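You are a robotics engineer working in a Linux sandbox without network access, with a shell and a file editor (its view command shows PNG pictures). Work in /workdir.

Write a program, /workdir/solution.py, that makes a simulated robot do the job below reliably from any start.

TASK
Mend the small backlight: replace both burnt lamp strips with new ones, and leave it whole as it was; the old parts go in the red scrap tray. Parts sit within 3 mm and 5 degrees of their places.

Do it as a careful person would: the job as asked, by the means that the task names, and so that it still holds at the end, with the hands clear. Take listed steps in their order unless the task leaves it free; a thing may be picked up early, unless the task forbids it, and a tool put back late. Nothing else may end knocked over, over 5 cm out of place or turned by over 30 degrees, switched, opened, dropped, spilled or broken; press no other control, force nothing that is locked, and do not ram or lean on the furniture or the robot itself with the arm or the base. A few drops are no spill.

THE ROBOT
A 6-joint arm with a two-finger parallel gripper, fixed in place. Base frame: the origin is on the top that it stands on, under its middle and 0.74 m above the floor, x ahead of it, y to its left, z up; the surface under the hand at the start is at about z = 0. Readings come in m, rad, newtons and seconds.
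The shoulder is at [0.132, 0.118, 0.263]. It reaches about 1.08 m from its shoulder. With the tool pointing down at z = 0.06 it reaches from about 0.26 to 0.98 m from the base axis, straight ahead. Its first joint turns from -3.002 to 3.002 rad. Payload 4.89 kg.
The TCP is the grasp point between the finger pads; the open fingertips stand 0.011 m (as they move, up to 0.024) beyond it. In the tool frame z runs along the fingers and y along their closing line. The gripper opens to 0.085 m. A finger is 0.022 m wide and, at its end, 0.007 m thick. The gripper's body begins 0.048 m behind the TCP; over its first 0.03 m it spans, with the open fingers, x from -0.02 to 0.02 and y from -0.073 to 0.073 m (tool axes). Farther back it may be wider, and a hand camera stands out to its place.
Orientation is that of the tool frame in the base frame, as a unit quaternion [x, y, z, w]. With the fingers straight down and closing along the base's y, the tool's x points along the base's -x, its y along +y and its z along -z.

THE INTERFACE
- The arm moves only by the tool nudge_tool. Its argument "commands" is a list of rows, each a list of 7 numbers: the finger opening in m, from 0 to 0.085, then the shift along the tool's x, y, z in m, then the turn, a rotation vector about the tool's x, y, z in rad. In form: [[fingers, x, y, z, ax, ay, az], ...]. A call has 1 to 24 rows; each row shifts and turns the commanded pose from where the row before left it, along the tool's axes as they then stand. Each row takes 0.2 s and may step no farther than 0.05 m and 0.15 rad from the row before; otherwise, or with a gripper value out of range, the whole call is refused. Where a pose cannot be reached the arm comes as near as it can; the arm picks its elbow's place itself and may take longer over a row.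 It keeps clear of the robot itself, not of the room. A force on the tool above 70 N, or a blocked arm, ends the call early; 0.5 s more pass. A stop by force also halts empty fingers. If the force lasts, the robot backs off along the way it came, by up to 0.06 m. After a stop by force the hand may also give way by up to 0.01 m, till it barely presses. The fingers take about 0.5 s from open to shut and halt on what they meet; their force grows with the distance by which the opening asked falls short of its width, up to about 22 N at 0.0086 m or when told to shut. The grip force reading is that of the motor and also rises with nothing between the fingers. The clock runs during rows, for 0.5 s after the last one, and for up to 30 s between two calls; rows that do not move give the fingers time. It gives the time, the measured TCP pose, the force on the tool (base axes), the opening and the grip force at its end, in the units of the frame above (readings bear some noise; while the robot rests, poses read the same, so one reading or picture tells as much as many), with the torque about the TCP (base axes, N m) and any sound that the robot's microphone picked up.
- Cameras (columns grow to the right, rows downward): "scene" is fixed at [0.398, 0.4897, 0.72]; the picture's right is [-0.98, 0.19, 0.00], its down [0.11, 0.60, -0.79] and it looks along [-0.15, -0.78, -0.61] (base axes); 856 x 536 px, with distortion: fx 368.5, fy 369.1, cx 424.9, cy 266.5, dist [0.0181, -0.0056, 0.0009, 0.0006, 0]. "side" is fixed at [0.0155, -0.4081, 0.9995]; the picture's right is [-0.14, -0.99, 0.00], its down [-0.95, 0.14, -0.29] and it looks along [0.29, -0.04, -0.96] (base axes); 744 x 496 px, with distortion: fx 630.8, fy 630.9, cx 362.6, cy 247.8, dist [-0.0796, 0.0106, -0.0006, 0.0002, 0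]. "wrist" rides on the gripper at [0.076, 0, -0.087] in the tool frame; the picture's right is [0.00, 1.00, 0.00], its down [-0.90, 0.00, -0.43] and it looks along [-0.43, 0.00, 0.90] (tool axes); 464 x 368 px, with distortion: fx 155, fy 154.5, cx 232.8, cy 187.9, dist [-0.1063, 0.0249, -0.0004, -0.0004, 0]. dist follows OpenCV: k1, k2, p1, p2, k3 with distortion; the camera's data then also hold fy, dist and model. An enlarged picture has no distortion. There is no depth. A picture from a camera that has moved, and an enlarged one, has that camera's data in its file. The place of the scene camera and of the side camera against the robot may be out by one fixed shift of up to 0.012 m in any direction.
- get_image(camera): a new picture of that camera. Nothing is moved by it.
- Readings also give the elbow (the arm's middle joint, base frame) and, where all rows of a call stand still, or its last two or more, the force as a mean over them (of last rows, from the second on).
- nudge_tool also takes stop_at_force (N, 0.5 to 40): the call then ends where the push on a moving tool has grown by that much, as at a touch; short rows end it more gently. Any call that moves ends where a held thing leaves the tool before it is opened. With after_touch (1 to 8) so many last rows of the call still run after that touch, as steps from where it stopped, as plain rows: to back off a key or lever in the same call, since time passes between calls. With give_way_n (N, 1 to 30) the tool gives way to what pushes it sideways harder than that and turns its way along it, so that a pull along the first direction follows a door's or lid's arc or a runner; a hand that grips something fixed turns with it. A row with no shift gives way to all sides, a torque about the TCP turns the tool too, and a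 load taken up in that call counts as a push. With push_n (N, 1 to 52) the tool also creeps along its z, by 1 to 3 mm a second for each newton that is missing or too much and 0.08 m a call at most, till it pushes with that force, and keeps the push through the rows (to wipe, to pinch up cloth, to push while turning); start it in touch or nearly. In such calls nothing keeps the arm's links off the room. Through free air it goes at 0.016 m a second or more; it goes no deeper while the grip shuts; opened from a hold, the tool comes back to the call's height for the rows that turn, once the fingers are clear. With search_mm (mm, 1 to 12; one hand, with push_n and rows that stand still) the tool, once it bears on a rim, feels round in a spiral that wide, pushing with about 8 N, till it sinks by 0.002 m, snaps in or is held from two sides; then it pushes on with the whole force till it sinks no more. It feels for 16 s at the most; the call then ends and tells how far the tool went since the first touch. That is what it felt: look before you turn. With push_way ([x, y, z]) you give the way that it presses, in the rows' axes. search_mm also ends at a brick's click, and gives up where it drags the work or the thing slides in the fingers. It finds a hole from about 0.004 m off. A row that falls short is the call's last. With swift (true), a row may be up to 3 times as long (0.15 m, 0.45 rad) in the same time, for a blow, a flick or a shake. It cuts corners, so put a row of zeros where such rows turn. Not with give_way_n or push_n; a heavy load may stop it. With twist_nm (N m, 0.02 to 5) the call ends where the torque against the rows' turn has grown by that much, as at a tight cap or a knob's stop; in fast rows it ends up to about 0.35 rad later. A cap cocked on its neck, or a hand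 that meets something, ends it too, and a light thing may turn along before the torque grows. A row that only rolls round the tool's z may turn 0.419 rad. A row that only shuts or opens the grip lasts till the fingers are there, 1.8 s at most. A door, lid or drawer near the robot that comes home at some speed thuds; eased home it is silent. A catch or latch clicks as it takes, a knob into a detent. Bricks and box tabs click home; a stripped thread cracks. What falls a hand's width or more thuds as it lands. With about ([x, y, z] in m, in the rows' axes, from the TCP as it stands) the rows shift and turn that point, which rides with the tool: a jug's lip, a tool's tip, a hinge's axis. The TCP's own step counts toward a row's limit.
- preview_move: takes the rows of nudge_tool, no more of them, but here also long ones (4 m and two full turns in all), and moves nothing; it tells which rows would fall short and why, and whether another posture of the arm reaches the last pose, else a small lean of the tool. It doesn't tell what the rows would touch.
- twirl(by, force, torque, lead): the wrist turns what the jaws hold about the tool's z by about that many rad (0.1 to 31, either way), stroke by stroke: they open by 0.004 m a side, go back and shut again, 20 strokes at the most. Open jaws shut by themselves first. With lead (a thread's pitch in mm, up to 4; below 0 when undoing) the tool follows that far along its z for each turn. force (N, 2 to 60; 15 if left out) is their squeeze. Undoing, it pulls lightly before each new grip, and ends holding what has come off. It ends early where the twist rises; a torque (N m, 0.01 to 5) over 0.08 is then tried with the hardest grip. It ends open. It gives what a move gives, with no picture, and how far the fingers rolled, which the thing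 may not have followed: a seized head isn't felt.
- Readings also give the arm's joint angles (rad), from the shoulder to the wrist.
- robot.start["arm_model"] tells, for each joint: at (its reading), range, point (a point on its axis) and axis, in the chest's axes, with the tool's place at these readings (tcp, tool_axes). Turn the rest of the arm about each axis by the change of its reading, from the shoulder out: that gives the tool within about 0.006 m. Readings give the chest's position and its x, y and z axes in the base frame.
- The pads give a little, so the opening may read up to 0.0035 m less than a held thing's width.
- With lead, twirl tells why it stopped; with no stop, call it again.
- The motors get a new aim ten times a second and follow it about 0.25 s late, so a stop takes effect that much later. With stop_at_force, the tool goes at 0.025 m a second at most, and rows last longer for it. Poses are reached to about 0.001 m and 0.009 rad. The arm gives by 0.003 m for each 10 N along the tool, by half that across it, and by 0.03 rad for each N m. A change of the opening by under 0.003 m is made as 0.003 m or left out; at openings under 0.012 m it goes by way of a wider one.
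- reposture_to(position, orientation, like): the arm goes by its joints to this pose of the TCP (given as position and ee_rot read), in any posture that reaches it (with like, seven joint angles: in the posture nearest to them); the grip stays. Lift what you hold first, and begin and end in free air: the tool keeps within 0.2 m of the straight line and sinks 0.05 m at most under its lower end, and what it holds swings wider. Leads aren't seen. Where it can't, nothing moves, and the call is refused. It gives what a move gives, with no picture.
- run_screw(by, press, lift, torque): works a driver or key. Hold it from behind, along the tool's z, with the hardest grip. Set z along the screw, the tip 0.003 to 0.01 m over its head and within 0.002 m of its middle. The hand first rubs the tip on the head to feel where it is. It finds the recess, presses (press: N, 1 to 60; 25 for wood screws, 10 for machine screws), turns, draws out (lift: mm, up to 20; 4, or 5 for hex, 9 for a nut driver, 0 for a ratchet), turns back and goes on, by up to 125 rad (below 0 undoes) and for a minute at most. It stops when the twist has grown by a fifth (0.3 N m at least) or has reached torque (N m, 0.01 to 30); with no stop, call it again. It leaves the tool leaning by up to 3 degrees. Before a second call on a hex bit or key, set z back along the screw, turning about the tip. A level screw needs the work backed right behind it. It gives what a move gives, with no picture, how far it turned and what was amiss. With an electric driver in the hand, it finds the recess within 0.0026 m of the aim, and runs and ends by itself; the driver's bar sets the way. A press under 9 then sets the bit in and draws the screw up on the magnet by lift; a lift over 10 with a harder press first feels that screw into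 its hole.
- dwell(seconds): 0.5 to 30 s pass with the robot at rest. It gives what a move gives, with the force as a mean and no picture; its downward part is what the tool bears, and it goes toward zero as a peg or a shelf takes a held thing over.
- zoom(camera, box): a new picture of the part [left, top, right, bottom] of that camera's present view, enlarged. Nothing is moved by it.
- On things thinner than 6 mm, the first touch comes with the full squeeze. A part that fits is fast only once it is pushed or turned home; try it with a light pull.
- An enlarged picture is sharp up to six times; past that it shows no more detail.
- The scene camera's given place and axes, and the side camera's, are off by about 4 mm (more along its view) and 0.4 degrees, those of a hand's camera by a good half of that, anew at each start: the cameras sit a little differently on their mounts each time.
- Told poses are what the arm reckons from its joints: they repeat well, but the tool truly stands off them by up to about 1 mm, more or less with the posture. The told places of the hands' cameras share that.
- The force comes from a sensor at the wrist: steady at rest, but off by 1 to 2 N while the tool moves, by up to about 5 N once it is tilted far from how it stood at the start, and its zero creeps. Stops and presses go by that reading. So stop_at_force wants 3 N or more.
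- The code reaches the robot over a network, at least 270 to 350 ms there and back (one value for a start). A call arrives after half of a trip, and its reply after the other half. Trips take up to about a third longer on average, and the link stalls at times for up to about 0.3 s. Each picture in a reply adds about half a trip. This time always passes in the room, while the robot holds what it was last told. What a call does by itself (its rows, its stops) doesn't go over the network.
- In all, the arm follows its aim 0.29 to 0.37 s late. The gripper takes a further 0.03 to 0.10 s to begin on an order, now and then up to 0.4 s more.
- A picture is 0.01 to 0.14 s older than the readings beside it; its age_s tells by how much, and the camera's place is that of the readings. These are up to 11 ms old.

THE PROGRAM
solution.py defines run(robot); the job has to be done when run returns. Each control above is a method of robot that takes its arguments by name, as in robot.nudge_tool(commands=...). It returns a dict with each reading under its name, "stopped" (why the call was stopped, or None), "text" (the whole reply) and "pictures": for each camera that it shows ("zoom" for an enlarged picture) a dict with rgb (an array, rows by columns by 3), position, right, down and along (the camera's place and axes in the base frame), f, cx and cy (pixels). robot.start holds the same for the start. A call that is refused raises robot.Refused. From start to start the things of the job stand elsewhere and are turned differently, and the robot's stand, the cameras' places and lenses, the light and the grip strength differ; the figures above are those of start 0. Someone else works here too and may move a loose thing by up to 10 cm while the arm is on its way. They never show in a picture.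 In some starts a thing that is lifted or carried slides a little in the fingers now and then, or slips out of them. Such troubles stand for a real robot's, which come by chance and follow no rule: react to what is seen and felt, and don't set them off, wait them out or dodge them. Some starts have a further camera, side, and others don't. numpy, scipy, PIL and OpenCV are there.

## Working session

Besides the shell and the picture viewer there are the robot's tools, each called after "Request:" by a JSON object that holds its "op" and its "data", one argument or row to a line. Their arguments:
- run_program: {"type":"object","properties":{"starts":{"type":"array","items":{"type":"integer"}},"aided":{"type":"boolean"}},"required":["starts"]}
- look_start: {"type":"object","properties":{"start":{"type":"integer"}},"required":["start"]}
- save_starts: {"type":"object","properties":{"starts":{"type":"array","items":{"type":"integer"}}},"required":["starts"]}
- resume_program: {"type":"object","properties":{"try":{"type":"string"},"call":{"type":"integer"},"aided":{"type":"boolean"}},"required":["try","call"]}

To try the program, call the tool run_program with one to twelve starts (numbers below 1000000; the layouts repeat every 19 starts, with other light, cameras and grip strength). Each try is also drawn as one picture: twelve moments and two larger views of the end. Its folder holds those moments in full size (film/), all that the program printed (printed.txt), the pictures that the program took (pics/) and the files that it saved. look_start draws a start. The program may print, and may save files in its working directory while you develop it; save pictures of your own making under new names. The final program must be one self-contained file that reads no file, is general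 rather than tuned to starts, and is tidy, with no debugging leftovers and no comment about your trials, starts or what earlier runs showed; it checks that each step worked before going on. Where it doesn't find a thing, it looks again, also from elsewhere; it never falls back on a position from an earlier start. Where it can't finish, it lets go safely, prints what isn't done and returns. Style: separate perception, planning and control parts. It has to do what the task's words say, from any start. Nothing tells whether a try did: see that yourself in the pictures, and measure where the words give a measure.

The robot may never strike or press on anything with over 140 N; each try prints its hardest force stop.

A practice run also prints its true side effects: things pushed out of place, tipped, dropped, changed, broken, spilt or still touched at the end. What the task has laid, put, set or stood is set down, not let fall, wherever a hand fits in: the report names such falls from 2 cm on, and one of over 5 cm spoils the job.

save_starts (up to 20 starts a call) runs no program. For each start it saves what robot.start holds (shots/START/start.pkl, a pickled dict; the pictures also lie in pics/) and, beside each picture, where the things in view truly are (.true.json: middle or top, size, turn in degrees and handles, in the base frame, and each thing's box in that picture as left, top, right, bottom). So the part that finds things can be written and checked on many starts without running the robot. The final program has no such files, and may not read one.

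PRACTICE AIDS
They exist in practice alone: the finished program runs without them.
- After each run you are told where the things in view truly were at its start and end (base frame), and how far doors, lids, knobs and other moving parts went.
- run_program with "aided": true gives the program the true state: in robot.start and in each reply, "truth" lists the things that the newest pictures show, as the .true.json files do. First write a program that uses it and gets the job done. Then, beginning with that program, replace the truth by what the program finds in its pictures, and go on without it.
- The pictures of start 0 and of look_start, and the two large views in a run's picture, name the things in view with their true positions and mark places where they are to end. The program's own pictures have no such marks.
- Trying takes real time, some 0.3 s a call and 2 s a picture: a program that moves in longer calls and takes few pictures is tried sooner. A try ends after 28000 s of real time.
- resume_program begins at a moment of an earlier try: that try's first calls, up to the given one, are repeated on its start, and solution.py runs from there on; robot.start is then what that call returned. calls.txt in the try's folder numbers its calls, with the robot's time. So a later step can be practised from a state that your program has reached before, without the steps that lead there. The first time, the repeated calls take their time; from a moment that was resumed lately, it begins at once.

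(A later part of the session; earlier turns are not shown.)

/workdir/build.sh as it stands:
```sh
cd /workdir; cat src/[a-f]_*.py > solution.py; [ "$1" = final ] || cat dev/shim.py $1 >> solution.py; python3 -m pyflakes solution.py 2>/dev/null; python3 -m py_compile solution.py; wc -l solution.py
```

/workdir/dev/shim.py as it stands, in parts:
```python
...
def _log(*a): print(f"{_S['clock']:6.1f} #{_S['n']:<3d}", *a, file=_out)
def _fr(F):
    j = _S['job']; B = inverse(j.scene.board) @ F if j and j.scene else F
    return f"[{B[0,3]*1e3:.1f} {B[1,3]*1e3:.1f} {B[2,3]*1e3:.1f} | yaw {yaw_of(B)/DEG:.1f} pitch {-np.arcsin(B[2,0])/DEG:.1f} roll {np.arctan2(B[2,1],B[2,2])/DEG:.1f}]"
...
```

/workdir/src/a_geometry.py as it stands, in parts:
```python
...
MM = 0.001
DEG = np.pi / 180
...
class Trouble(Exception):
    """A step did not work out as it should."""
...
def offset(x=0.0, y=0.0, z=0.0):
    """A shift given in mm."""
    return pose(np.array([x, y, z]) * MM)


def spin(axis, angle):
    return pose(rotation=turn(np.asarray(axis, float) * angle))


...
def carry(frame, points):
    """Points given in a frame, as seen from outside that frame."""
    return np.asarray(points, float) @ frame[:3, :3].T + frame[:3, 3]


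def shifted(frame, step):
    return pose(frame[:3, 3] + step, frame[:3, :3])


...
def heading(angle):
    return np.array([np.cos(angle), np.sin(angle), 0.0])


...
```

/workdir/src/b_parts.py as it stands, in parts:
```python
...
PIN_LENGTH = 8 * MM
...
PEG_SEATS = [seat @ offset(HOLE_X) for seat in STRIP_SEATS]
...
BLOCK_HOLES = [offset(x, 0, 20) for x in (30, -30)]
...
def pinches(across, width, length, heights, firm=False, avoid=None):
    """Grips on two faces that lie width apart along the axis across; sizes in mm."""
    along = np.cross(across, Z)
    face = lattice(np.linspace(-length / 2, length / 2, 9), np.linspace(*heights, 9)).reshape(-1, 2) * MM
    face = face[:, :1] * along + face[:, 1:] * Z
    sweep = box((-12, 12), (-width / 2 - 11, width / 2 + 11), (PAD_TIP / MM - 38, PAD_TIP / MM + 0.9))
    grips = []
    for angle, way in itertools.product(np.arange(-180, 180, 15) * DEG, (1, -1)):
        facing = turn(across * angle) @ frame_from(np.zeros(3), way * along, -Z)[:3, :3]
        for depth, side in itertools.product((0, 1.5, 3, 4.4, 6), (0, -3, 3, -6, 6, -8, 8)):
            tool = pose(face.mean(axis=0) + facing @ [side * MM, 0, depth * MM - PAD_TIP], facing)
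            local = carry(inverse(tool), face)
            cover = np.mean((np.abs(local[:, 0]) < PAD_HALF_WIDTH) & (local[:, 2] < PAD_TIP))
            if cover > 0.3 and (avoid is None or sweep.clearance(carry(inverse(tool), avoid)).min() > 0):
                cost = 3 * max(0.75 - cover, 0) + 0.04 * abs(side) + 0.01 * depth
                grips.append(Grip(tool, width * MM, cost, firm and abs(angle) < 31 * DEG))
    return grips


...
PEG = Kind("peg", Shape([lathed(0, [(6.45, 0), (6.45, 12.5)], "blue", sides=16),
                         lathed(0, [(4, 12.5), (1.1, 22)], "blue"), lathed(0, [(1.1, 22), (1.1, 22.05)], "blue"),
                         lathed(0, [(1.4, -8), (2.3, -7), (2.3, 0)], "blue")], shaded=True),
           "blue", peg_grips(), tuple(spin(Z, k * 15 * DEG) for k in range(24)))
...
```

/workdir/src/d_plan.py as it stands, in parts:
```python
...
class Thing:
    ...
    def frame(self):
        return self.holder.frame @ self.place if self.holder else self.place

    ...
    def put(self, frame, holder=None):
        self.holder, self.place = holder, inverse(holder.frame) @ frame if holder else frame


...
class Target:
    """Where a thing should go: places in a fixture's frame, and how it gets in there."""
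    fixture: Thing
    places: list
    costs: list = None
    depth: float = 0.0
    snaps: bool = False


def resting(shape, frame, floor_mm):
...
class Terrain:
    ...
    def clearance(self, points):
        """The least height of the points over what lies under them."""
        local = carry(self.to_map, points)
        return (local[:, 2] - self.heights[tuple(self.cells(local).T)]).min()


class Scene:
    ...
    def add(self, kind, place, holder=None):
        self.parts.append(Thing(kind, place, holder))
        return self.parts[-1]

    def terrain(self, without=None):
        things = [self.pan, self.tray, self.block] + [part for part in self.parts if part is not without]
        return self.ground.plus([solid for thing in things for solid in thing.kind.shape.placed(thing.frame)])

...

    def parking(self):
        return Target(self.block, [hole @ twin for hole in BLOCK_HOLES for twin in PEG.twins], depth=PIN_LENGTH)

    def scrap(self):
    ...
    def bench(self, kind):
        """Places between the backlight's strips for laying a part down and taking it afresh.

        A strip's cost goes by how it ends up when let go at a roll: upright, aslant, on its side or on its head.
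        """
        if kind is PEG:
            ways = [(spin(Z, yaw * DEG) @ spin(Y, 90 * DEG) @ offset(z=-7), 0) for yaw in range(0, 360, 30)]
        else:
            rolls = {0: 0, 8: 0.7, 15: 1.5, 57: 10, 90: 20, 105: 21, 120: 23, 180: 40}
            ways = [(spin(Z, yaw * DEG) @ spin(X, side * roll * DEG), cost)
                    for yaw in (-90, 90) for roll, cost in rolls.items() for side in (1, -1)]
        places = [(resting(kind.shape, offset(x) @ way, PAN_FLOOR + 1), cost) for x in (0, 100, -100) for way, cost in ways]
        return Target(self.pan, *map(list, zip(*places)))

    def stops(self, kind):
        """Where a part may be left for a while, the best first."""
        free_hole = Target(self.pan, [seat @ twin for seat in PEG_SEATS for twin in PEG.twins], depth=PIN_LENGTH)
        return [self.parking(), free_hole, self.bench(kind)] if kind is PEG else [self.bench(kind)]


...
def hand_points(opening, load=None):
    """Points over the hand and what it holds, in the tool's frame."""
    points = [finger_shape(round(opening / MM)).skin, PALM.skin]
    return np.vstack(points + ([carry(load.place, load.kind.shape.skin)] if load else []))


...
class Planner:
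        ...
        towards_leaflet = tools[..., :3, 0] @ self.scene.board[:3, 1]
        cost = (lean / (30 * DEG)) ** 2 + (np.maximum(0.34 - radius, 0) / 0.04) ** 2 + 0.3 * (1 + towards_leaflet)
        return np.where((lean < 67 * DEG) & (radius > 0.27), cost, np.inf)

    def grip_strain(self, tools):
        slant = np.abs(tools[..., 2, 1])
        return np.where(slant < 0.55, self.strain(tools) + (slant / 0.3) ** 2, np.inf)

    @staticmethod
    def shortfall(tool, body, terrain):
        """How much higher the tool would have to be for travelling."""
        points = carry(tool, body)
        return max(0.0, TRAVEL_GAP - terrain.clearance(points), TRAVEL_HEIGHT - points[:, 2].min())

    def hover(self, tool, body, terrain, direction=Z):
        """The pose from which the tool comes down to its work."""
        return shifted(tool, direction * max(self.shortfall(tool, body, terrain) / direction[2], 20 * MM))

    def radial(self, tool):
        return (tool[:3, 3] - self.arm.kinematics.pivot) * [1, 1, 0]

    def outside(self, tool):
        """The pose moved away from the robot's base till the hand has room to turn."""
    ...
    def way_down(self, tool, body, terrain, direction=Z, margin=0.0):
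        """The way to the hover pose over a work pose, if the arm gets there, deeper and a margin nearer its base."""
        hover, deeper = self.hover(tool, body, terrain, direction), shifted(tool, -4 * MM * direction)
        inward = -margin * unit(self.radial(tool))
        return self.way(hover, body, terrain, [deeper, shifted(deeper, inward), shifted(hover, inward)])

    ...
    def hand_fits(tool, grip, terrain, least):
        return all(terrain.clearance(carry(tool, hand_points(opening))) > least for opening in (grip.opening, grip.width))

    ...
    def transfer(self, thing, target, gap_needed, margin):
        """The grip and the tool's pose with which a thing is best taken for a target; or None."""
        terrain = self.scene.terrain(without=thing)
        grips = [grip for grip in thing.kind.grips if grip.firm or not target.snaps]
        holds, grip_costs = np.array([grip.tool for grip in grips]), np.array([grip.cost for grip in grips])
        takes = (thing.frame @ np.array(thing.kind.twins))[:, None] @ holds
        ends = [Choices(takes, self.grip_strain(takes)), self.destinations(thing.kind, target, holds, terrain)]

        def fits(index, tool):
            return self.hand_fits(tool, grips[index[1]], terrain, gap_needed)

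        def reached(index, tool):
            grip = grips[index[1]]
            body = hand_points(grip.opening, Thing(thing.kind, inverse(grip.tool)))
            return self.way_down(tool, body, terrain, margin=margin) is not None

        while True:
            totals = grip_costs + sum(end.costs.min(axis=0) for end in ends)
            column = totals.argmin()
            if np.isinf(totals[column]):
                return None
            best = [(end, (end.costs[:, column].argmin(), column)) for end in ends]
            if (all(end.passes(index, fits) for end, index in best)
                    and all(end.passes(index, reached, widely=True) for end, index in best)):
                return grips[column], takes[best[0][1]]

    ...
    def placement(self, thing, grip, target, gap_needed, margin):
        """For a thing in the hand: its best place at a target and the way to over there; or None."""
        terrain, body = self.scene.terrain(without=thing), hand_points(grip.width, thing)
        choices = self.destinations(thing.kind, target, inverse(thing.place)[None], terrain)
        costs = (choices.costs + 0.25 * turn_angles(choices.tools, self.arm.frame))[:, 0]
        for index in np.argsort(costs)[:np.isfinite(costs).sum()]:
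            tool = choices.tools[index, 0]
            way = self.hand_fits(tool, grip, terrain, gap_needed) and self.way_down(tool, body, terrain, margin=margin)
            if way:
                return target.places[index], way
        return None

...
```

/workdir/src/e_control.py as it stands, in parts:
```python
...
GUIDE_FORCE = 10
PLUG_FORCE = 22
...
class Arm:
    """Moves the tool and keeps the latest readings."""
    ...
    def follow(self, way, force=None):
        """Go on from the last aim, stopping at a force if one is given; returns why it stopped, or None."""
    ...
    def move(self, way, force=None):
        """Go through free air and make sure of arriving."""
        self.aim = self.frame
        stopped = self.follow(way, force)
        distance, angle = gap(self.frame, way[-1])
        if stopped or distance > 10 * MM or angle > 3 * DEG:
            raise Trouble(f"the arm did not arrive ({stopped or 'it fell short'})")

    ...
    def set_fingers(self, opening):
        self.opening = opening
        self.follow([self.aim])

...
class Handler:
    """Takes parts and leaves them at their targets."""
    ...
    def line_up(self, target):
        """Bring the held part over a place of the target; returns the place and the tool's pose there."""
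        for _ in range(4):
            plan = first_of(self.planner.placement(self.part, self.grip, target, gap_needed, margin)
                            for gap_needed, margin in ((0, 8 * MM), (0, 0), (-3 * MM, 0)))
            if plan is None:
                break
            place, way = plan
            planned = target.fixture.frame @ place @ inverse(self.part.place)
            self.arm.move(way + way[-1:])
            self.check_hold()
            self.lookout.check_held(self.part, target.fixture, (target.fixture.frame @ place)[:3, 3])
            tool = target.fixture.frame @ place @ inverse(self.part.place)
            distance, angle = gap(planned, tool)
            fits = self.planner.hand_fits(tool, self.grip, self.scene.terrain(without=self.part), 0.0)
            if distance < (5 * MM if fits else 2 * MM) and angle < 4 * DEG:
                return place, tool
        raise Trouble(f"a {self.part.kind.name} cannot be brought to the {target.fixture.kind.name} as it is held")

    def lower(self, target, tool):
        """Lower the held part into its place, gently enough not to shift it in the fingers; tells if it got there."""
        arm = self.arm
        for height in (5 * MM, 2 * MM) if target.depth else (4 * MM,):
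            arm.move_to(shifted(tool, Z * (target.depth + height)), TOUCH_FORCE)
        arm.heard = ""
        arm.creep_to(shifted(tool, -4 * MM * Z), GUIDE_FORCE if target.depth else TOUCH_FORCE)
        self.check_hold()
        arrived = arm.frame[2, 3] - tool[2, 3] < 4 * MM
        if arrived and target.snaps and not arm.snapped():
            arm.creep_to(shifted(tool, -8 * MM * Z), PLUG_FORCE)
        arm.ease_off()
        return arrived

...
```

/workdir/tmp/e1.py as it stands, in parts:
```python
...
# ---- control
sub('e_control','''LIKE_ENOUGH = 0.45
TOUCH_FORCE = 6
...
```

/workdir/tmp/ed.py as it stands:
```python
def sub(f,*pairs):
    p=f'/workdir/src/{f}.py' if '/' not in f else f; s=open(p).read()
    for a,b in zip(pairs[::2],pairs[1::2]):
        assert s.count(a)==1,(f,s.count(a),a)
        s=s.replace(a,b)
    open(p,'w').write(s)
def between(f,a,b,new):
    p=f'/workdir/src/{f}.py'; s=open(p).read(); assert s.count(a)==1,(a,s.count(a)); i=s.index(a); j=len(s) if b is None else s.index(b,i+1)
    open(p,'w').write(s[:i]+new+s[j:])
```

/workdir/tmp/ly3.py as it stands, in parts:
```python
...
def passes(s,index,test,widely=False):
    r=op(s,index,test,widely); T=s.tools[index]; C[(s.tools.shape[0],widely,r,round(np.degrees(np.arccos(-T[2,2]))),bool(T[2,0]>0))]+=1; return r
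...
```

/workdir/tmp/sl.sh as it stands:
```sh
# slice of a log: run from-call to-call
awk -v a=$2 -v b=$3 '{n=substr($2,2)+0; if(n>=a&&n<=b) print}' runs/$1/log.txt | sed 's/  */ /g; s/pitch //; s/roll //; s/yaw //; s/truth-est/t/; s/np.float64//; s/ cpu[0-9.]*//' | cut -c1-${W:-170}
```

```bash
cd /workdir && python3 - <<'EOF'
import sys; sys.path.insert(0,'tmp')
from ed import *
sub('b_parts', '''itertools.product((0, 1.5, 3, 4.4, 6), (0''', '''itertools.product((-1, 0, 1.5, 3, 4.4, 6), (0''')
sub('d_plan', '''    """Where a thing should go: places in a fixture's frame, and how it gets in there."""
''', '''    """Where a thing should go: places in a fixture's frame, and how it gets in there.

    depth is how far it goes in; slack is how much of that it may slide by itself, where the fingers cannot follow.
    """
''', '''    depth: float = 0.0
    snaps: bool = False
''', '''    depth: float = 0.0
    slack: float = 0.0
    snaps: bool = False
''', '''    def parking(self):
        return Target(self.block, [hole @ twin for hole in BLOCK_HOLES for twin in PEG.twins], depth=PIN_LENGTH)
''', '''    @staticmethod
    def peg_stand(fixture, holes):
        return Target(fixture, [hole @ twin for hole in holes for twin in PEG.twins], depth=PIN_LENGTH, slack=4.5 * MM)

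    def parking(self):
        return self.peg_stand(self.block, BLOCK_HOLES)
''', '''        free_hole = Target(self.pan, [seat @ twin for seat in PEG_SEATS for twin in PEG.twins], depth=PIN_LENGTH)
        return [self.parking(), free_hole, self.bench(kind)] if kind is PEG else [self.bench(kind)]
''', '''        stands = [self.parking(), self.peg_stand(self.pan, PEG_SEATS)] if kind is PEG else []
        return stands + [self.bench(kind)]
''', '''[(spin(Z, yaw * DEG) @ spin(Y, 90 * DEG) @ offset(z=-7), 0) for yaw in range(0, 360, 30)]''',
'''[(offset(y=35) @ spin(Z, yaw * DEG) @ spin(Y, 90 * DEG), 0) for yaw in range(0, 360, 30)]''',
'''        def fits(index, tool):
            return self.hand_fits(tool, grips[index[1]], terrain, gap_needed)
''', '''        def fits(index, tool, slack):
            return self.hand_fits(tool, grips[index[1]], terrain, gap_needed - slack)
''', '''            if (all(end.passes(index, fits) for end, index in best)
''', '''            if (all(end.passes(index, functools.partial(fits, slack=slack))
                    for (end, index), slack in zip(best, (0, target.slack)))
''', '''            way = self.hand_fits(tool, grip, terrain, gap_needed) and self.way_down(tool, body, terrain, margin=margin)
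''', '''            fits = self.hand_fits(tool, grip, terrain, gap_needed - target.slack)
            way = fits and self.way_down(tool, body, terrain, margin=margin)
''')
sub('e_control', '''self.scene.terrain(without=self.part), 0.0)
''', '''self.scene.terrain(without=self.part), -target.slack)
''', '''        arrived = arm.frame[2, 3] - tool[2, 3] < 4 * MM
''', '''        fingers_land = -self.scene.terrain(without=self.part).clearance(carry(tool, hand_points(self.grip.width)))
        arrived = arm.frame[2, 3] - tool[2, 3] < (PIN_LENGTH + np.clip(fingers_land, 0, target.slack)) / 2
''')
EOF
sh build.sh; (timeout 400 python3 tmp/lying.py 1 3 4 > tmp/l1.txt 2>&1 &) ; timeout 400 python3 tmp/lying.py 0 11 18 > tmp/l2.txt 2>&1; sleep 10; cat tmp/l1.txt tmp/l2.txt
```

```text
1774 solution.py
1 (-100, -18, 240) w13 c0.8 30>60 peg 48 | w13 c0.3 15>15 back24 1s
1 (-100, -40, 90) w13 c0.8 30>60 peg 48 | w13 c0.3 15>15 back24 1s
1 (-134.5, 30, 90) w30 c2.3 0>0 back1 | w13 c1.1 45>45 peg 48 | w13 c0.3 15>15 back24 7s
1 (0, -110.4, 0) w30 c2.3 0>0 back1 | w13 c1.1 45>45 peg 48 | w13 c0.3 15>15 back24 6s
1 (-235, -80, 184) NOPLACE 2s
1 (-250, -180, 342) w13 c0.6 60>30 peg 48 | w13 c0.3 15>15 back24 1s
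3 (-100, -18, 240) w13 c0.0 0>0 back1 | w13 c0.8 30>60 peg 48 | w13 c0.3 30>30 back24 3s
3 (-100, -40, 90) w13 c0.8 30>60 peg 48 | w13 c0.3 30>30 back24 1s
3 (-134.5, 30, 90) w30 c2.3 0>0 back1 | w13 c0.8 30>60 peg 48 | w13 c0.3 30>30 back24 5s
3 (0, -110.4, 0) w30 c2.3 0>0 back1 | w13 c0.8 30>60 peg 48 | w13 c0.3 30>30 back24 5s
3 (-235, -80, 52) w13 c0.9 21>15 back1 | w13 c0.8 30>60 peg 48 | w13 c0.3 30>30 back24 9s
3 (-250, -180, 342) w13 c0.6 60>30 peg 48 | w13 c0.3 30>30 back24 1s
4 (-100, -18, 240) w13 c0.8 30>60 peg 48 | w13 c0.0 0>0 back24 3s
4 (-100, -40, 90) w13 c0.8 30>60 peg 48 | w13 c0.0 0>0 back24 3s
4 (-134.5, 30, 90) w30 c2.3 0>0 back1 | w13 c1.1 45>45 peg 48 | w13 c0.0 0>0 back24 5s
4 (0, -110.4, 0) w30 c2.3 0>0 back1 | w13 c1.1 45>45 peg 48 | w13 c0.0 0>0 back24 4s
4 (-235, -80, 112) w30 c2.1 0>0 back1 | w13 c1.1 45>45 peg 48 | w13 c0.0 0>0 back24 5s
4 (-250, -180, 152) w13 c1.1 45>45 peg 48 | w13 c0.0 0>0 back24 1s
0 (-100, -18, 240) w13 c0.8 30>60 peg 48 | w13 c0.3 30>30 back24 1s
0 (-100, -40, 90) w13 c0.8 30>60 peg 48 | w13 c0.3 30>30 back24 1s
0 (-134.5, 30, 90) w30 c2.3 0>0 back1 | w13 c1.1 45>45 peg 48 | w13 c0.3 15>15 back24 5s
0 (0, -110.4, 0) w30 c2.3 0>0 back1 | w13 c1.1 45>45 peg 48 | w13 c0.3 15>15 back24 5s
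0 (-235, -80, 184) w13 c0.0 0>0 back1 | w13 c1.1 45>45 peg 48 | w13 c0.3 15>15 back24 3s
0 (-250, -180, 342) w13 c0.6 60>30 peg 48 | w13 c0.3 15>15 back24 1s
11 (-100, -18, 240) w13 c0.8 30>60 peg 48 | w13 c0.3 30>30 back24 1s
11 (-100, -40, 90) w13 c0.8 30>60 peg 48 | w13 c0.3 30>30 back24 1s
11 (-134.5, 30, 90) w30 c2.3 0>0 back1 | w13 c1.1 45>45 peg 48 | w13 c0.3 15>15 back24 5s
11 (0, -110.4, 0) w30 c2.3 0>0 back1 | w13 c1.1 45>45 peg 48 | w13 c0.3 15>15 back24 5s
11 (-235, -80, 52) w13 c1.0 0>0 back1 | w13 c1.1 45>45 peg 48 | w13 c0.3 15>15 back24 9s
11 (-250, -180, 342) w13 c0.6 60>30 peg 48 | w13 c0.3 15>15 back24 1s
18 (-100, -18, 240) w13 c0.8 30>60 peg 48 | w13 c0.3 15>15 back24 1s
18 (-100, -40, 90) w13 c0.8 30>60 peg 48 | w13 c0.3 15>15 back24 1s
18 (-134.5, 30, 90) w30 c2.3 0>0 back1 | w13 c1.1 45>45 peg 48 | w13 c0.3 15>15 back24 5s
18 (0, -110.4, 0) w30 c2.3 0>0 back1 | w13 c1.1 45>45 peg 48 | w13 c0.3 15>15 back24 5s
18 (-235, -80, 112) w30 c2.1 0>0 back1 | w13 c1.1 45>45 peg 48 | w13 c0.3 15>15 back24 5s
18 (-250, -180, 152) w13 c0.0 15>15 back1 | w13 c1.1 45>45 peg 48 | w13 c0.3 15>15 back24 3s
```

```bash
cd /workdir && cat > dev/inject.py <<'EOF'


# ---------------- development fault injection ----------------
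import zlib as _z
_I = dict(takes=0, done=0, fired=set(), rng=None)
_lu = Handler.line_up
def _line_up(s, target):
    if _I['rng'] is None: _I['rng'] = np.random.default_rng(_z.crc32(_S['job'].robot.start['pictures']['scene']['rgb'].tobytes()))
    step = 9 - len(_S['job'].to_do); rng = _I['rng']
    if step in DROP_STEPS and step not in _I['fired']:
        _I['fired'].add(step)
        plan = s.planner.placement(s.part, s.grip, target, 0, 0)
        if plan:
            way = plan[1]; n = max(1, int(len(way) * rng.uniform(0.25, 0.85))); s.arm.move(way[:n])
            _log('INJECT drop', s.part.kind.name, _fr(s.part.frame)); s.arm.set_fingers(s.grip.opening); s.arm.set_fingers(0)
            raise Trouble('injected slip')
    if step in SHIFT_STEPS and step not in _I['fired']:
        _I['fired'].add(step); f = target.fixture
        f.put(shifted(f.frame, 0.07 * heading(rng.uniform(0, 6.28))) @ spin(Z, rng.uniform(-.3, .3))); _log('INJECT shift', f.kind.name, _fr(f.frame))
    return _lu(s, target)
Handler.line_up = _line_up
_ct = Arm.creep_to
def _creep(s, goal, force):
    step = 9 - len(_S['job'].to_do)
    if step in WEAK_STEPS and force in (PLUG_FORCE, GUIDE_FORCE):
        _log('INJECT weak push'); return _ct(s, goal, 3) if force == GUIDE_FORCE else None
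    return _ct(s, goal, force)
Arm.creep_to = _creep
DROP_STEPS, SHIFT_STEPS, WEAK_STEPS = (0, 1, 2, 3), (4, 5), (7,)
EOF
sh build.sh dev/inject.py
```

```text
1803 solution.py
```

Request:
{"op": "run_program", "data": {
  "starts": [56,39,42,40],
  "aided": true
}}

```text
start 56: the program ran to its end; ended at 928 s after 672 calls; force stops 0; side effects: none; picture: runs/016_start56/film.png
truly, at the start (base frame, m): white lamp strip middle [0.317, -0.19, 0.022], turned -90.0 degrees; spacer peg middle [0.236, -0.37, 0.03], turned -90.0 degrees; white lamp strip middle [0.292, -0.47, 0.025], turned -90.0 degrees; spacer peg middle [0.236, -0.47, 0.03], turned -90.0 degrees; white lamp strip middle [0.317, -0.25, 0.022], turned -90.0 degrees; spacer peg middle [0.236, -0.57, 0.03], turned -90.0 degrees; white lamp strip middle [0.292, -0.67, 0.025], turned -90.0 degrees; spacer peg middle [0.236, -0.67, 0.03], turned -90.0 degrees; burnt lamp strip middle [0.292, -0.37, 0.025], turned -90.0 degrees; burnt lamp strip middle [0.292, -0.57, 0.025], turned -90.0 degrees; scrap tray top [0.292, -0.825, 0.012], turned -90.0 degrees; backlight pan middle [0.292, -0.52, 0.017], turned -90.0 degrees; grey job board middle [0.292, -0.525, 0.01], turned -90.0 degrees
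truly, at the end (base frame, m): white lamp strip middle [0.317, -0.19, 0.022], turned -90.0 degrees; spacer peg middle [0.202, -0.272, 0.014], turned 175.0 degrees; white lamp strip middle [0.292, -0.47, 0.025], turned -90.0 degrees; spacer peg middle [0.236, -0.47, 0.03], turned -90.0 degrees; white lamp strip middle [0.292, -0.37, 0.025], turned -90.0 degrees; spacer peg middle [0.236, -0.57, 0.03], turned -90.0 degrees; white lamp strip middle [0.292, -0.67, 0.025], turned -90.0 degrees; spacer peg middle [0.236, -0.67, 0.03], turned -90.0 degrees; burnt lamp strip middle [0.305, -0.842, 0.022], turned -90.0 degrees; burnt lamp strip middle [0.292, -0.57, 0.025], turned -90.0 degrees; scrap tray top [0.292, -0.825, 0.012], turned -90.0 degrees; grey job board middle [0.292, -0.525, 0.01], turned -90.0 degrees; backlight pan middle [0.292, -0.52, 0.017], turned -90.0 degrees
Stopped: the arm did not arrive (stopped in row 5: the force on the tool changed by as much as was asked; the commanded pose now lies on the row's line, as far along as the tool got).
Not done: put back the peg of strip 1; take out the peg of strip 3; scrap the burnt one of strip 3; plug in the new one of strip 3; put back the peg of strip 3; make sure that the burnt strips have stayed in the tray.

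start 39: the program ran to its end; ended at 552 s after 394 calls; force stops 0; side effects: none; picture: runs/016_start39/film.png
truly, at the start (base frame, m): white lamp strip middle [0.292, -0.125, 0.01], turned 104.0 degrees; spacer peg middle [0.136, -0.37, 0.03], turned -90.0 degrees; white lamp strip middle [0.192, -0.47, 0.025], turned -90.0 degrees; spacer peg middle [0.136, -0.47, 0.03], turned -90.0 degrees; white lamp strip middle [0.217, -0.25, 0.022], turned -90.0 degrees; spacer peg middle [0.136, -0.57, 0.03], turned -90.0 degrees; white lamp strip middle [0.192, -0.67, 0.025], turned -90.0 degrees; spacer peg middle [0.136, -0.67, 0.03], turned -90.0 degrees; burnt lamp strip middle [0.192, -0.37, 0.025], turned -90.0 degrees; burnt lamp strip middle [0.192, -0.57, 0.025], turned -90.0 degrees; scrap tray top [0.192, -0.825, 0.012], turned -90.0 degrees; backlight pan middle [0.192, -0.52, 0.017], turned -90.0 degrees; grey job board middle [0.192, -0.525, 0.01], turned -90.0 degrees; leaflet middle [0.481, -0.583, 0.133], turned -89.0 degrees; red scrap tray middle [0.192, -0.825, 0.021], turned -90.0 degrees
truly, at the end (base frame, m): white lamp strip middle [0.292, -0.125, 0.01], turned 104.0 degrees; spacer peg middle [0.227, -0.526, 0.019], turned -180.0 degrees; white lamp strip middle [0.192, -0.47, 0.025], turned -90.0 degrees; spacer peg middle [0.136, -0.47, 0.03], turned -90.0 degrees; white lamp strip middle [0.217, -0.25, 0.022], turned -90.0 degrees; spacer peg middle [0.136, -0.57, 0.03], turned -90.0 degrees; white lamp strip middle [0.192, -0.67, 0.025], turned -90.0 degrees; spacer peg middle [0.136, -0.67, 0.03], turned -90.0 degrees; burnt lamp strip middle [0.192, -0.37, 0.025], turned -90.0 degrees; burnt lamp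 strip middle [0.192, -0.57, 0.025], turned -90.0 degrees; scrap tray top [0.192, -0.825, 0.012], turned -90.0 degrees; backlight pan middle [0.192, -0.52, 0.017], turned -90.0 degrees; grey job board middle [0.192, -0.525, 0.01], turned -90.0 degrees; leaflet middle [0.481, -0.583, 0.133], turned -89.0 degrees; red scrap tray middle [0.192, -0.825, 0.021], turned -90.0 degrees
truly, parts that move: brown mailer right inner wall turns from 90 (shut) to 0 (open) degrees: 0 at the start, 0 to 0 on the way, 0 at the end; brown mailer right wall top turns from 90 (shut) to 0 (open) degrees: 0 at the start, 0 to 0 on the way, 0 at the end; brown mailer right lid wing turns from 90 (shut) to 0 (open) degrees: 0 at the start, 0 to 0 on the way, 0 at the end
Stopped: a peg is not where it was expected.
Not done: take out the peg of strip 1; scrap the burnt one of strip 1; plug in the new one of strip 1; put back the peg of strip 1; take out the peg of strip 3; scrap the burnt one of strip 3; plug in the new one of strip 3; put back the peg of strip 3; make sure that the burnt strips have stayed in the tray.

start 42: the program ran to its end; ended at 1722 s after 1195 calls; force stops 0; side effects: none; picture: runs/016_start42/film.png
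truly, at the start (base frame, m): white lamp strip middle [0.856, -0.319, 0.015], turned 130.0 degrees; spacer peg middle [0.63, -0.236, 0.03], turned 180.0 degrees; white lamp strip middle [0.53, -0.292, 0.025], turned 180.0 degrees; spacer peg middle [0.53, -0.236, 0.03], turned 180.0 degrees; white lamp strip middle [0.75, -0.317, 0.022], turned 180.0 degrees; spacer peg middle [0.43, -0.236, 0.03], turned 180.0 degrees; white lamp strip middle [0.33, -0.292, 0.025], turned 180.0 degrees; spacer peg middle [0.33, -0.236, 0.03], turned 180.0 degrees; burnt lamp strip middle [0.63, -0.292, 0.025], turned 180.0 degrees; burnt lamp strip middle [0.43, -0.292, 0.025], turned 180.0 degrees; scrap tray top [0.175, -0.292, 0.012], turned 180.0 degrees; backlight pan middle [0.48, -0.292, 0.017], turned 180.0 degrees; grey job board middle [0.475, -0.292, 0.01], turned 180.0 degrees; leaflet middle [0.404, -0.576, 0.133], turned 178.0 degrees; red scrap tray middle [0.175, -0.292, 0.021], turned 180.0 degrees
truly, at the end (base frame, m): white lamp strip middle [0.857, -0.32, 0.015], turned 131.0 degrees; spacer peg middle [0.63, -0.236, 0.029], turned -75.0 degrees; white lamp strip middle [0.53, -0.292, 0.025], turned 180.0 degrees; spacer peg middle [0.53, -0.236, 0.03], turned 180.0 degrees; white lamp strip middle [0.63, -0.292, 0.025], turned 180.0 degrees; spacer peg middle [0.75, -0.18, 0.027], turned -156.0 degrees; white lamp strip middle [0.33, -0.292, 0.025], turned 180.0 degrees; spacer peg middle [0.33, -0.236, 0.03], turned 180.0 degrees; burnt lamp strip middle [0.191, -0.28, 0.022], turned 0.0 degrees; burnt lamp strip middle [0.48, -0.292, 0.024], turned 180.0 degrees; scrap tray top [0.175, -0.292, 0.012], turned 180.0 degrees; backlight pan middle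 [0.48, -0.292, 0.017], turned 180.0 degrees; grey job board middle [0.475, -0.292, 0.01], turned 180.0 degrees; leaflet middle [0.404, -0.576, 0.133], turned 178.0 degrees; red scrap tray middle [0.175, -0.292, 0.021], turned 180.0 degrees
Stopped: the backlight is not where it was.
Not done: scrap the burnt one of strip 3; plug in the new one of strip 3; put back the peg of strip 3; make sure that the burnt strips have stayed in the tray.

start 40: the program ran to its end; ended at 616 s after 365 calls; force stops 0; side effects: none; picture: runs/016_start40/film.png
truly, at the start (base frame, m): white lamp strip middle [0.317, -0.19, 0.022], turned -90.0 degrees; spacer peg middle [0.236, -0.37, 0.03], turned -90.0 degrees; white lamp strip middle [0.292, -0.47, 0.025], turned -90.0 degrees; spacer peg middle [0.236, -0.47, 0.03], turned -90.0 degrees; white lamp strip middle [0.317, -0.25, 0.022], turned -90.0 degrees; spacer peg middle [0.236, -0.57, 0.03], turned -90.0 degrees; white lamp strip middle [0.292, -0.67, 0.025], turned -90.0 degrees; spacer peg middle [0.236, -0.67, 0.03], turned -90.0 degrees; burnt lamp strip middle [0.292, -0.37, 0.025], turned -90.0 degrees; burnt lamp strip middle [0.292, -0.57, 0.025], turned -90.0 degrees; scrap tray top [0.292, -0.825, 0.012], turned -90.0 degrees; backlight pan middle [0.292, -0.52, 0.017], turned -90.0 degrees; grey job board middle [0.292, -0.525, 0.01], turned -90.0 degrees
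truly, at the end (base frame, m): white lamp strip middle [0.292, -0.37, 0.025], turned -90.0 degrees; spacer peg middle [0.178, -0.286, 0.015], turned -52.0 degrees; white lamp strip middle [0.292, -0.47, 0.025], turned -90.0 degrees; spacer peg middle [0.236, -0.47, 0.03], turned -90.0 degrees; white lamp strip middle [0.302, -0.33, 0.022], turned -72.0 degrees; spacer peg middle [0.236, -0.57, 0.03], turned -90.0 degrees; white lamp strip middle [0.292, -0.67, 0.025], turned -90.0 degrees; spacer peg middle [0.236, -0.67, 0.03], turned -90.0 degrees; burnt lamp strip middle [0.305, -0.842, 0.022], turned -90.0 degrees; burnt lamp strip middle [0.292, -0.57, 0.025], turned -90.0 degrees; scrap tray top [0.292, -0.825, 0.012], turned -90.0 degrees; grey job board middle [0.292, -0.525, 0.01], turned -90.0 degrees; backlight pan middle [0.292, -0.52, 0.017], turned -90.0 degrees; leaflet middle [0.552, -0.494, 0.133], turned -91.0 degrees
Stopped: there is no way to take a peg.
Not done: put back the peg of strip 1; take out the peg of strip 3; scrap the burnt one of strip 3; plug in the new one of strip 3; put back the peg of strip 3; make sure that the burnt strips have stayed in the tray.
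```

```bash
cd /workdir && cat > tmp/tr.sh <<'EOF'
# terse story of a run
grep "INJECT\|TROUBLE\|bring DONE\|transfer.*0\.0[0-9]\|find_\|press_home\|lower (.*False\|REFUSED\|Traceback" runs/$1/log.txt | awk -v a=${2:-0} -v b=${3:-99999} '{n=substr($2,2)+0} n>=a&&n<=b' | sed 's/np.float64//; s/0000000000[0-9]*//; s/  */ /g; s/yaw //; s/pitch //; s/roll //; s/ cpu.*//; s/^ *[0-9.]* //; s/TROUBLE/!!/; s/the arm did not arrive (stopped in //; s/on the tool changed.*//' | cut -c1-130
EOF
sh tmp/tr.sh 016_start56; echo; sh tmp/tr.sh 016_start39
```

```text
#37 transfer ('peg', 'peg block', 48, ((0.25), 0.013, '[-150.0 -53.5 50.0 | -90.0 -15.0 0.0]'))
#47 INJECT drop peg [-174.1 -67.2 65.5 | -96.0 0.2 -0.0]
#49 leave !! injected slip
#61 find_part
#68 transfer ('peg', 'peg block', 48, ((0.58), 0.013, '[-160.9 -71.9 42.2 | 175.1 -39.9 -2.7]'))
#87 lower (np.False_, '[-255.7 -120.1 43.9 | -30.0 30.0 0.0]')
#96 lower (np.False_, '[-255.6 -120.1 44.0 | -30.0 30.1 0.1]')
#105 lower (np.False_, '[-255.5 -119.1 43.7 | -30.0 30.1 0.1]')
#114 lower (np.False_, '[-255.6 -121.1 44.0 | -30.0 30.2 0.1]')
#123 lower (np.False_, '[-256.4 -120.1 43.7 | -30.0 30.2 0.1]')
#132 lower (np.False_, '[-254.3 -120.2 43.7 | -30.0 30.3 0.1]')
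#133 leave !! a peg does not go into the peg block
#141 lower (np.False_, '[-255.5 -120.3 43.6 | -30.0 30.3 0.2]')
#150 lower (np.False_, '[-255.4 -120.3 43.5 | -30.0 30.3 0.2]')
#159 lower (np.False_, '[-255.2 -119.3 43.8 | -30.0 30.4 0.2]')
#168 lower (np.False_, '[-255.2 -121.4 43.8 | -30.0 30.3 0.2]')
#177 lower (np.False_, '[-256.2 -120.3 43.6 | -30.0 30.4 0.2]')
#186 lower (np.False_, '[-253.9 -120.4 43.8 | -30.1 30.5 0.2]')
#187 leave !! a peg does not go into the peg block
#195 lower (np.False_, '[-133.5 -60.1 45.9 | -15.2 30.7 0.3]')
#204 lower (np.False_, '[-133.6 -60.0 46.0 | -15.2 30.8 0.3]')
#213 lower (np.False_, '[-133.2 -59.2 45.9 | -15.2 30.9 0.3]')
#225 lower (np.False_, '[-150.1 -37.4 47.0 | 90.0 30.9 0.3]')
#234 lower (np.False_, '[-151.1 -35.9 47.1 | 90.1 30.8 0.3]')
#247 leave !! a peg does not sit right
#250 transfer ('peg', 'peg block', 48, (0.04, 0.013, '[-149.2 -48.9 53.6 | -90.0 -15.1 0.0]'))
#255 take !! a peg is not where it was expected
#266 find_part
#268 transfer ('peg', 'peg block', 48, (0.04, 0.013, '[-148.7 -45.8 55.8 | -92.5 -15.0 0.2]'))
#288 bring DONE peg -> peg block real 564
#290 transfer ('burnt strip', 'scrap tray', 144, ((0.24), 0.018, '[-150.3 1.1 47.1 | -90.0 -0.1 -0.0]'))
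#300 INJECT drop burnt strip [27.3 4.4 65.3 | -90.1 0.2 0.7]
#302 leave !! injected slip
#336 find_part
#338 transfer ('burnt strip', 'scrap tray', 144, (0.04, 0.022, '[24.5 6.4 47.7 | -176.6 0.8 4.8]'))
#357 bring DONE burnt strip -> scrap tray real 694
#359 transfer ('new strip', 'backlight', 1, ((0.24), 0.018, '[-270.0 25.3 43.5 | -90.0 0.1 0.0]'))
#369 INJECT drop new strip [-174.4 4.1 65.2 | -90.1 -0.2 0.0]
#371 leave !! injected slip
#386 find_part
#388 transfer ('new strip', 'backlight', 1, ((0.48), 0.018, '[-173.8 7.3 48.0 | -90.1 -4.6 -0.2]'))
#409 bring DONE new strip -> backlight real 783
#411 transfer ('peg', 'backlight', 24, ((0.25), 0.013, '[-268.7 -109.7 47.4 | -120.0 -15.0 0.0]'))
#421 INJECT drop peg [-222.5 -89.2 65.1 | 59.9 0.2 0.2]
#423 leave !! injected slip
#435 find_part
#437 transfer ('peg', 'backlight', 36, (2.25, 0.03, '[-248.6 -84.9 37.4 | -92.8 4.3 -0.3]'))
#445 transfer ('peg', 'peg block', 48, ((0.77), 0.013, '[17.9 34.5 42.7 | -0.0 29.9 -0.0]'))
#451 take !! row 5: the force 
#462 find_part
#464 transfer ('peg', 'backlight', 36, ((3.16), 0.03, '[-248.7 -84.5 39.3 | -92.7 3.4 -0.3]'))
#472 transfer ('peg', 'peg block', 48, ((0.77), 0.013, '[17.9 34.5 42.7 | -0.0 29.9 -0.0]'))
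#479 take !! the fingers missed a peg
#491 find_part
#493 transfer ('peg', 'backlight', 36, ((3.16), 0.03, '[-247.3 -85.7 38.6 | -95.1 3.4 -0.3]'))
#501 transfer ('peg', 'peg block', 48, ((0.77), 0.013, '[17.9 34.5 42.7 | -0.0 29.9 -0.0]'))
#507 take !! row 5: the force 
#518 find_part
#520 transfer ('peg', 'backlight', 36, (2.33, 0.03, '[-247.1 -83.9 37.7 | -94.9 4.1 -0.2]'))
#528 transfer ('peg', 'peg block', 48, ((0.77), 0.013, '[17.9 34.5 42.7 | -0.0 29.9 -0.0]'))
#534 take !! row 5: the force 
#545 find_part
#547 transfer ('peg', 'backlight', 36, ((3.16), 0.03, '[-247.1 -83.5 38.5 | -95.1 -1.5 -0.3]'))
#555 transfer ('peg', 'peg block', 48, ((0.77), 0.013, '[17.9 34.5 42.7 | -0.0 29.9 -0.0]'))
#561 take !! row 5: the force 
#572 find_part
#574 transfer ('peg', 'backlight', 36, ((3.16), 0.03, '[-247.4 -86.1 38.9 | -95.1 4.4 -0.2]'))
#582 transfer ('peg', 'peg block', 48, ((0.77), 0.013, '[17.9 34.5 42.7 | -0.0 29.9 -0.0]'))
#588 take !! row 5: the force 
#599 find_part
#601 transfer ('peg', 'backlight', 36, ((3.16), 0.03, '[-247.0 -83.1 38.3 | -94.9 -2.4 -0.3]'))
#609 transfer ('peg', 'peg block', 48, ((0.77), 0.013, '[17.9 34.5 42.7 | -0.0 29.9 -0.0]'))
#615 take !! row 4: the force 
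#626 find_part
#628 transfer ('peg', 'backlight', 36, ((3.16), 0.03, '[-247.1 -84.7 38.6 | -95.0 1.1 -0.2]'))
#636 transfer ('peg', 'peg block', 48, ((0.77), 0.013, '[17.9 34.5 42.7 | -0.0 29.9 -0.0]'))
#642 take !! row 5: the force 
#653 find_part
#655 transfer ('peg', 'backlight', 36, ((3.16), 0.03, '[-247.2 -84.3 38.5 | -94.9 0.2 -0.3]'))
#663 transfer ('peg', 'peg block', 48, ((0.77), 0.013, '[17.9 34.5 42.7 | -0.0 29.9 -0.0]'))
#669 take !! row 5: the force 
#670 bring !! row 5: the force 

#114 transfer ('peg', 'peg block', 48, (0.35, 0.013, '[-150.0 -46.9 49.5 | -90.0 -45.0 0.0]'))
#124 INJECT drop peg [-253.1 -102.3 66.1 | -128.9 0.9 -0.4]
#126 leave !! injected slip
#148 find_part
#150 transfer ('peg', 'backlight', 36, ((0.59), 0.013, '[-233.2 -93.2 40.5 | -145.4 -28.9 -1.7]'))
#153 transfer ('peg', 'peg block', 48, ((1.14), 0.013, '[21.5 35.8 41.6 | -179.9 -45.0 0.0]'))
#176 transfer ('peg', 'backlight', 36, (0.01, 0.013, '[6.5 37.4 40.2 | -179.6 -0.3 0.1]'))
#179 transfer ('peg', 'peg block', 48, ((1.14), 0.013, '[-18.8 46.1 40.6 | -30.0 -45.0 0.0]'))
#202 transfer ('peg', 'backlight', 36, (0.01, 0.013, '[-3.0 39.4 40.5 | -29.8 0.0 -0.2]'))
#205 transfer ('peg', 'peg block', 48, ((1.14), 0.013, '[22.0 35.1 41.3 | 179.9 -45.0 -0.0]'))
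#228 transfer ('peg', 'backlight', 36, (0.01, 0.013, '[6.5 35.3 40.3 | -179.8 -0.5 0.2]'))
#230 transfer ('peg', 'peg block', 48, ((1.14), 0.013, '[-19.0 46.1 40.8 | -30.0 -45.1 0.0]'))
#253 transfer ('peg', 'backlight', 36, (0.01, 0.013, '[-3.1 39.8 40.4 | -29.9 -0.1 -0.1]'))
#255 transfer ('peg', 'peg block', 48, ((1.14), 0.013, '[21.9 35.1 41.2 | 180.0 -45.0 -0.0]'))
#278 transfer ('peg', 'backlight', 36, (0.01, 0.013, '[6.2 34.7 40.2 | -179.6 -0.3 0.1]'))
#281 transfer ('peg', 'peg block', 48, ((1.14), 0.013, '[-18.8 46.0 40.9 | -30.0 -45.1 0.0]'))
#300 leave !! a peg is not where it was expected
#311 find_part
#315 transfer ('peg', 'backlight', 36, (0.01, 0.013, '[-3.0 36.1 41.8 | -29.9 0.1 1.7]'))
#317 transfer ('peg', 'peg block', 48, ((1.14), 0.013, '[19.0 23.9 41.5 | 150.0 -45.0 -0.0]'))
#341 transfer ('peg', 'backlight', 36, (0.01, 0.013, '[6.0 32.2 40.8 | -29.7 0.2 0.0]'))
#344 transfer ('peg', 'peg block', 48, ((1.14), 0.013, '[-18.7 45.9 41.3 | -30.1 -45.0 0.1]'))
#369 transfer ('peg', 'backlight', 36, (0.01, 0.013, '[-4.4 38.2 40.6 | -29.4 0.4 -0.0]'))
#371 transfer ('peg', 'peg block', 48, ((1.14), 0.013, '[21.8 35.5 41.0 | -180.0 -45.0 -0.0]'))
#392 bring !! a peg is not where it was expected
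```

```bash
cd /workdir && sh tmp/sl.sh 016_start56 61 88 | grep -v "preview\|None)$" | cut -c1-165; echo; sh tmp/sl.sh 016_start56 435 452 | grep -v "preview\|None)$\|transfer" | cut -c1-165; sh tmp/sl.sh 016_start56 473 479 | grep -v "preview\|None)$\|transfer" | cut -c1-165;  echo; sh tmp/sl.sh 016_start39 165 177 | grep -v "preview" | cut -c1-165
```

```text
 94.8 #61 fit010 peg n40 like 0.97 [-176.3 -69.3 19.1 | -1.0 69.8 6.1] moved [-3.7 -0.1 2.7] [ 0.1 -0.2 1.4] t [ 1. 0.9 -0.5]
 94.8 #61 find_part
 94.8 #68 transfer ('peg', 'peg block', 48, ((0.58), 0.013000000000000001, '[-160.9 -71.9 42.2 | 175.1 -39.9 -2.7]'))
 105.2 #70 mv18 g21 f- [-161.1 -73.4 74.1 | 174.8 -39.7 -2.5] F [ 0.2 -0.2 -1.6] w21.6/0 
 105.2 #72 fit011 peg n1 like 0.87 [-176.5 -69.3 17.2 | -1.0 69.6 5.8] moved [ 1.7 -0.1 -0.8] [-0.2 -0.2 0. ] t [1. 0.7 1.3]
 108.4 #73 mv3 g21 f6 [-161.1 -71.8 50.2 | 174.9 -39.6 -2.6] F [ 0.1 -0.4 -1.6] w21.6/0 
 110.4 #74 mv5 g21 f6 [-161.1 -71.9 41.0 | 175.4 -39.7 -2.5] F [ 0.3 -0.3 -1.5] w21.6/0 
 111.7 #75 mv1 g0 f- [-161.1 -71.9 41.0 | 175.6 -40.0 -2.9] F [ 0.2 -0.2 -1.5] w12.8/22 
 114.8 #76 mv6 g0 f38 [-161.6 -72.0 86.3 | 175.6 -40.0 -2.9] F [ 0. 0. -2.] w12.8/21 
 114.8 #76 take
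 114.8 #79 placement [-270.0 -111.0 20.0 | 150.0 -0.0 0.0]
 121.9 #80 mv24 g0 f- [-255.1 -119.1 87.3 | -30.1 29.9 -0.3] F [ 0.5 -0.9 -1. ] w12.8/22 
 123.3 #81 mv2 g0 f- [-255.1 -119.1 87.3 | -29.8 29.8 0.2] F [ 0.3 -0.5 -1.1] w12.8/21 
 123.3 #83 fit012 peg n1 like 0.94 [-270.2 -110.9 62.8 | 150.1 0.2 -0.2] moved [ 0.3 0.5 -1.5] [0. 0. 0.] t [-1.2 -2.5 2.2]
 123.3 #83 fit013 fixture3 n1 like 0.94 [-300.9 -111.9 -0.5 | -0.0 -0.0 0.0] moved [-0.9 -0.9 -0.5] [ 0. -0. -0.] 
 126.9 #84 mv3 g0 f6 [-256.1 -120.3 56.9 | -30.1 30.0 -0.4] F [ 0.4 -0.3 -0.9] w12.8/22 
 128.2 #85 mv2 g0 f6 [-255.4 -119.9 53.9 | -29.8 29.8 0.1] F [ 0.5 -0.2 -0.8] w12.8/22 
 130.3 #86 mv12 g0 f10 [-255.2 -120.0 50.8 | -29.8 30.1 0.1] F [ 0.1 -0.2 -0.8] w12.8/22 stopped in row 6: the force on the tool changed by as much as was aske
 131.5 #87 mv1 g0 f- [-255.2 -120.0 50.8 | -29.8 30.1 0.1] F [ 0.1 -0.5 -0.5] w12.8/22 
 131.5 #87 lower (np.False_, '[-255.7 -120.1 43.9 | -30.0 30.0 0.0]')
 134.3 #88 mv5 g0 f38 [-255.2 -120.0 88.9 | -29.8 30.1 0.1] F [ 0.2 -0.6 -1.3] w12.8/22 

 654.1 #435 fit089 peg n40 like 0.98 [-241.9 -89.5 14.7 | 90.7 85.7 -86.5] moved [-3.5 0.6 -1.2] [-0.2 -0.3 -5.8] t [1.1 0.8 0.3]
 654.1 #435 find_part
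 666.1 #447 mv7 g38 f- [-249.3 -84.7 68.5 | -92.9 4.2 -0.6] F [-0.2 -1. 0.2] w38.1/0 
 666.1 #449 fit090 peg n1 like 0.89 [-242.2 -89.4 13.7 | 88.7 85.0 -88.5] moved [ 1. -0. 0.3] [ 0.1 0.1 -0.6] t [1. 0.5 1.3]
 669.4 #450 mv3 g38 f6 [-249.2 -85.2 46.1 | -92.9 5.2 -0.2] F [-0.2 -0.6 0.6] w38.1/0 
 671.3 #451 mv5 g38 f6 [-247.9 -85.0 38.3 | -92.9 5.2 -0.2] F [ 0. -0.2 0.2] w38.1/0 stopped in row 5: the force on the tool changed by as much as was aske
 671.3 #451 take TROUBLE the arm did not arrive (stopped in row 5: the force on the tool changed by as much as was asked; the commanded pose now lies on the row's li
 673.5 #452 mv6 g38 f- [-247.8 -84.0 79.9 | -92.8 5.2 -0.2] F [-0.2 -0.6 -0.3] w38.1/0 
 673.5 #452 get_clear
 695.8 #474 mv7 g38 f- [-248.8 -84.1 67.9 | -92.5 3.5 -0.5] F [-0.3 -0.9 0.3] w38.1/0 
 695.8 #476 fit093 peg n1 like 0.88 [-241.9 -89.4 13.8 | 89.6 86.1 -87.5] moved [ 1.3 0.1 -0.2] [ 0.1 0.1 -0.5] t [1. 0.9 1.1]
 698.8 #477 mv2 g38 f6 [-248.5 -84.3 48.4 | -93.1 3.8 -0.1] F [-0.1 -0.5 0. ] w38.1/0 
 700.8 #478 mv5 g38 f6 [-247.8 -85.2 37.9 | -92.5 3.8 -0.1] F [0.2 0.3 0.8] w38.1/0 
 702.2 #479 mv1 g0 f- [-247.7 -85.2 39.0 | -92.7 3.8 -0.2] F [-0.2 -0.8 2.8] w20.7/22 
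 702.2 #479 take TROUBLE the fingers missed a peg

 152.8 #165 fit012 peg n1 like 0.96 [0.1 36.6 63.2 | -110.8 89.9 -111.2] moved [0.3 0.2 0.5] [-0. -0. -0.] t [-1. 1.8 0.8]
 152.8 #165 fit013 fixture90 n1 like 0.91 [0.1 0.3 -0.6 | 0.0 -0.0 0.0] moved [ 0.2 -0.5 -0.6] [ 0. -0. -0.1] 
 156.7 #166 mv3 g0 f6 [-1.7 35.0 48.5 | -180.0 0.1 -0.1] F [-0.2 -0.1 1.3] w12.8/26 
 159.2 #167 mv8 g0 f6 [-1.9 35.2 41.0 | -180.0 0.1 -0.1] F [-0. -0.3 2.6] w12.8/26 
 160.4 #168 mv1 g0 f- [-2.2 35.2 41.8 | -180.0 0.0 -0.2] F [ 0.1 -0.7 0.4] w12.8/26 
 160.4 #168 lower (np.True_, '[-1.9 35.1 43.3 | -180.0 -0.0 -0.0]')
 161.8 #169 mv1 g21 f- [-2.1 35.2 41.9 | -180.0 0.0 -0.2] F [-0.1 -0.7 0.6] w20.8/0 
 163.8 #170 mv5 g21 f- [-1.7 34.4 80.6 | -180.0 0.0 -0.2] F [-0.2 0.4 0.7] w20.8/0 
 163.8 #172 fit014 peg n1 like 0.92 [0.1 37.3 17.9 | -158.4 89.7 -158.8] moved [3. 2.1 0.1] [-0.3 0.3 -0.1] t [-0.8 1.8 2.1]
 163.8 #172 leave
 163.8 #172 transfer ('peg', 'peg block', 48, None)
 163.8 #172 transfer ('peg', 'peg block', 48, None)
 163.8 #172 transfer ('peg', 'peg block', 48, None)
 163.8 #172 transfer ('peg', 'peg block', 48, None)
 163.8 #173 transfer ('peg', 'backlight', 96, None)
 163.8 #174 transfer ('peg', 'backlight', 96, None)
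 163.8 #176 transfer ('peg', 'backlight', 36, (0.01, 0.013000000000000001, '[6.5 37.4 40.2 | -179.6 -0.3 0.1]'))
 163.8 #176 transfer ('peg', 'peg block', 48, None)
 163.8 #176 transfer ('peg', 'peg block', 48, None)
 163.8 #176 transfer ('peg', 'backlight', 96, None)
 163.8 #176 transfer ('peg', 'peg block', 48, None)
 163.8 #176 transfer ('peg', 'peg block', 48, None)
 163.8 #176 transfer ('peg', 'backlight', 96, None)
 163.8 #176 transfer ('peg', 'peg block', 48, None)
 163.8 #176 transfer ('peg', 'peg block', 48, None)
 163.8 #176 transfer ('peg', 'backlight', 96, None)
 163.8 #176 transfer ('peg', 'peg block', 48, None)
 163.8 #176 transfer ('peg', 'peg block', 48, None)
 163.8 #176 transfer ('peg', 'backlight', 96, None)
 163.8 #176 transfer ('peg', 'peg block', 48, None)
 163.8 #176 transfer ('peg', 'peg block', 48, None)
 163.8 #176 transfer ('peg', 'backlight', 96, None)
```

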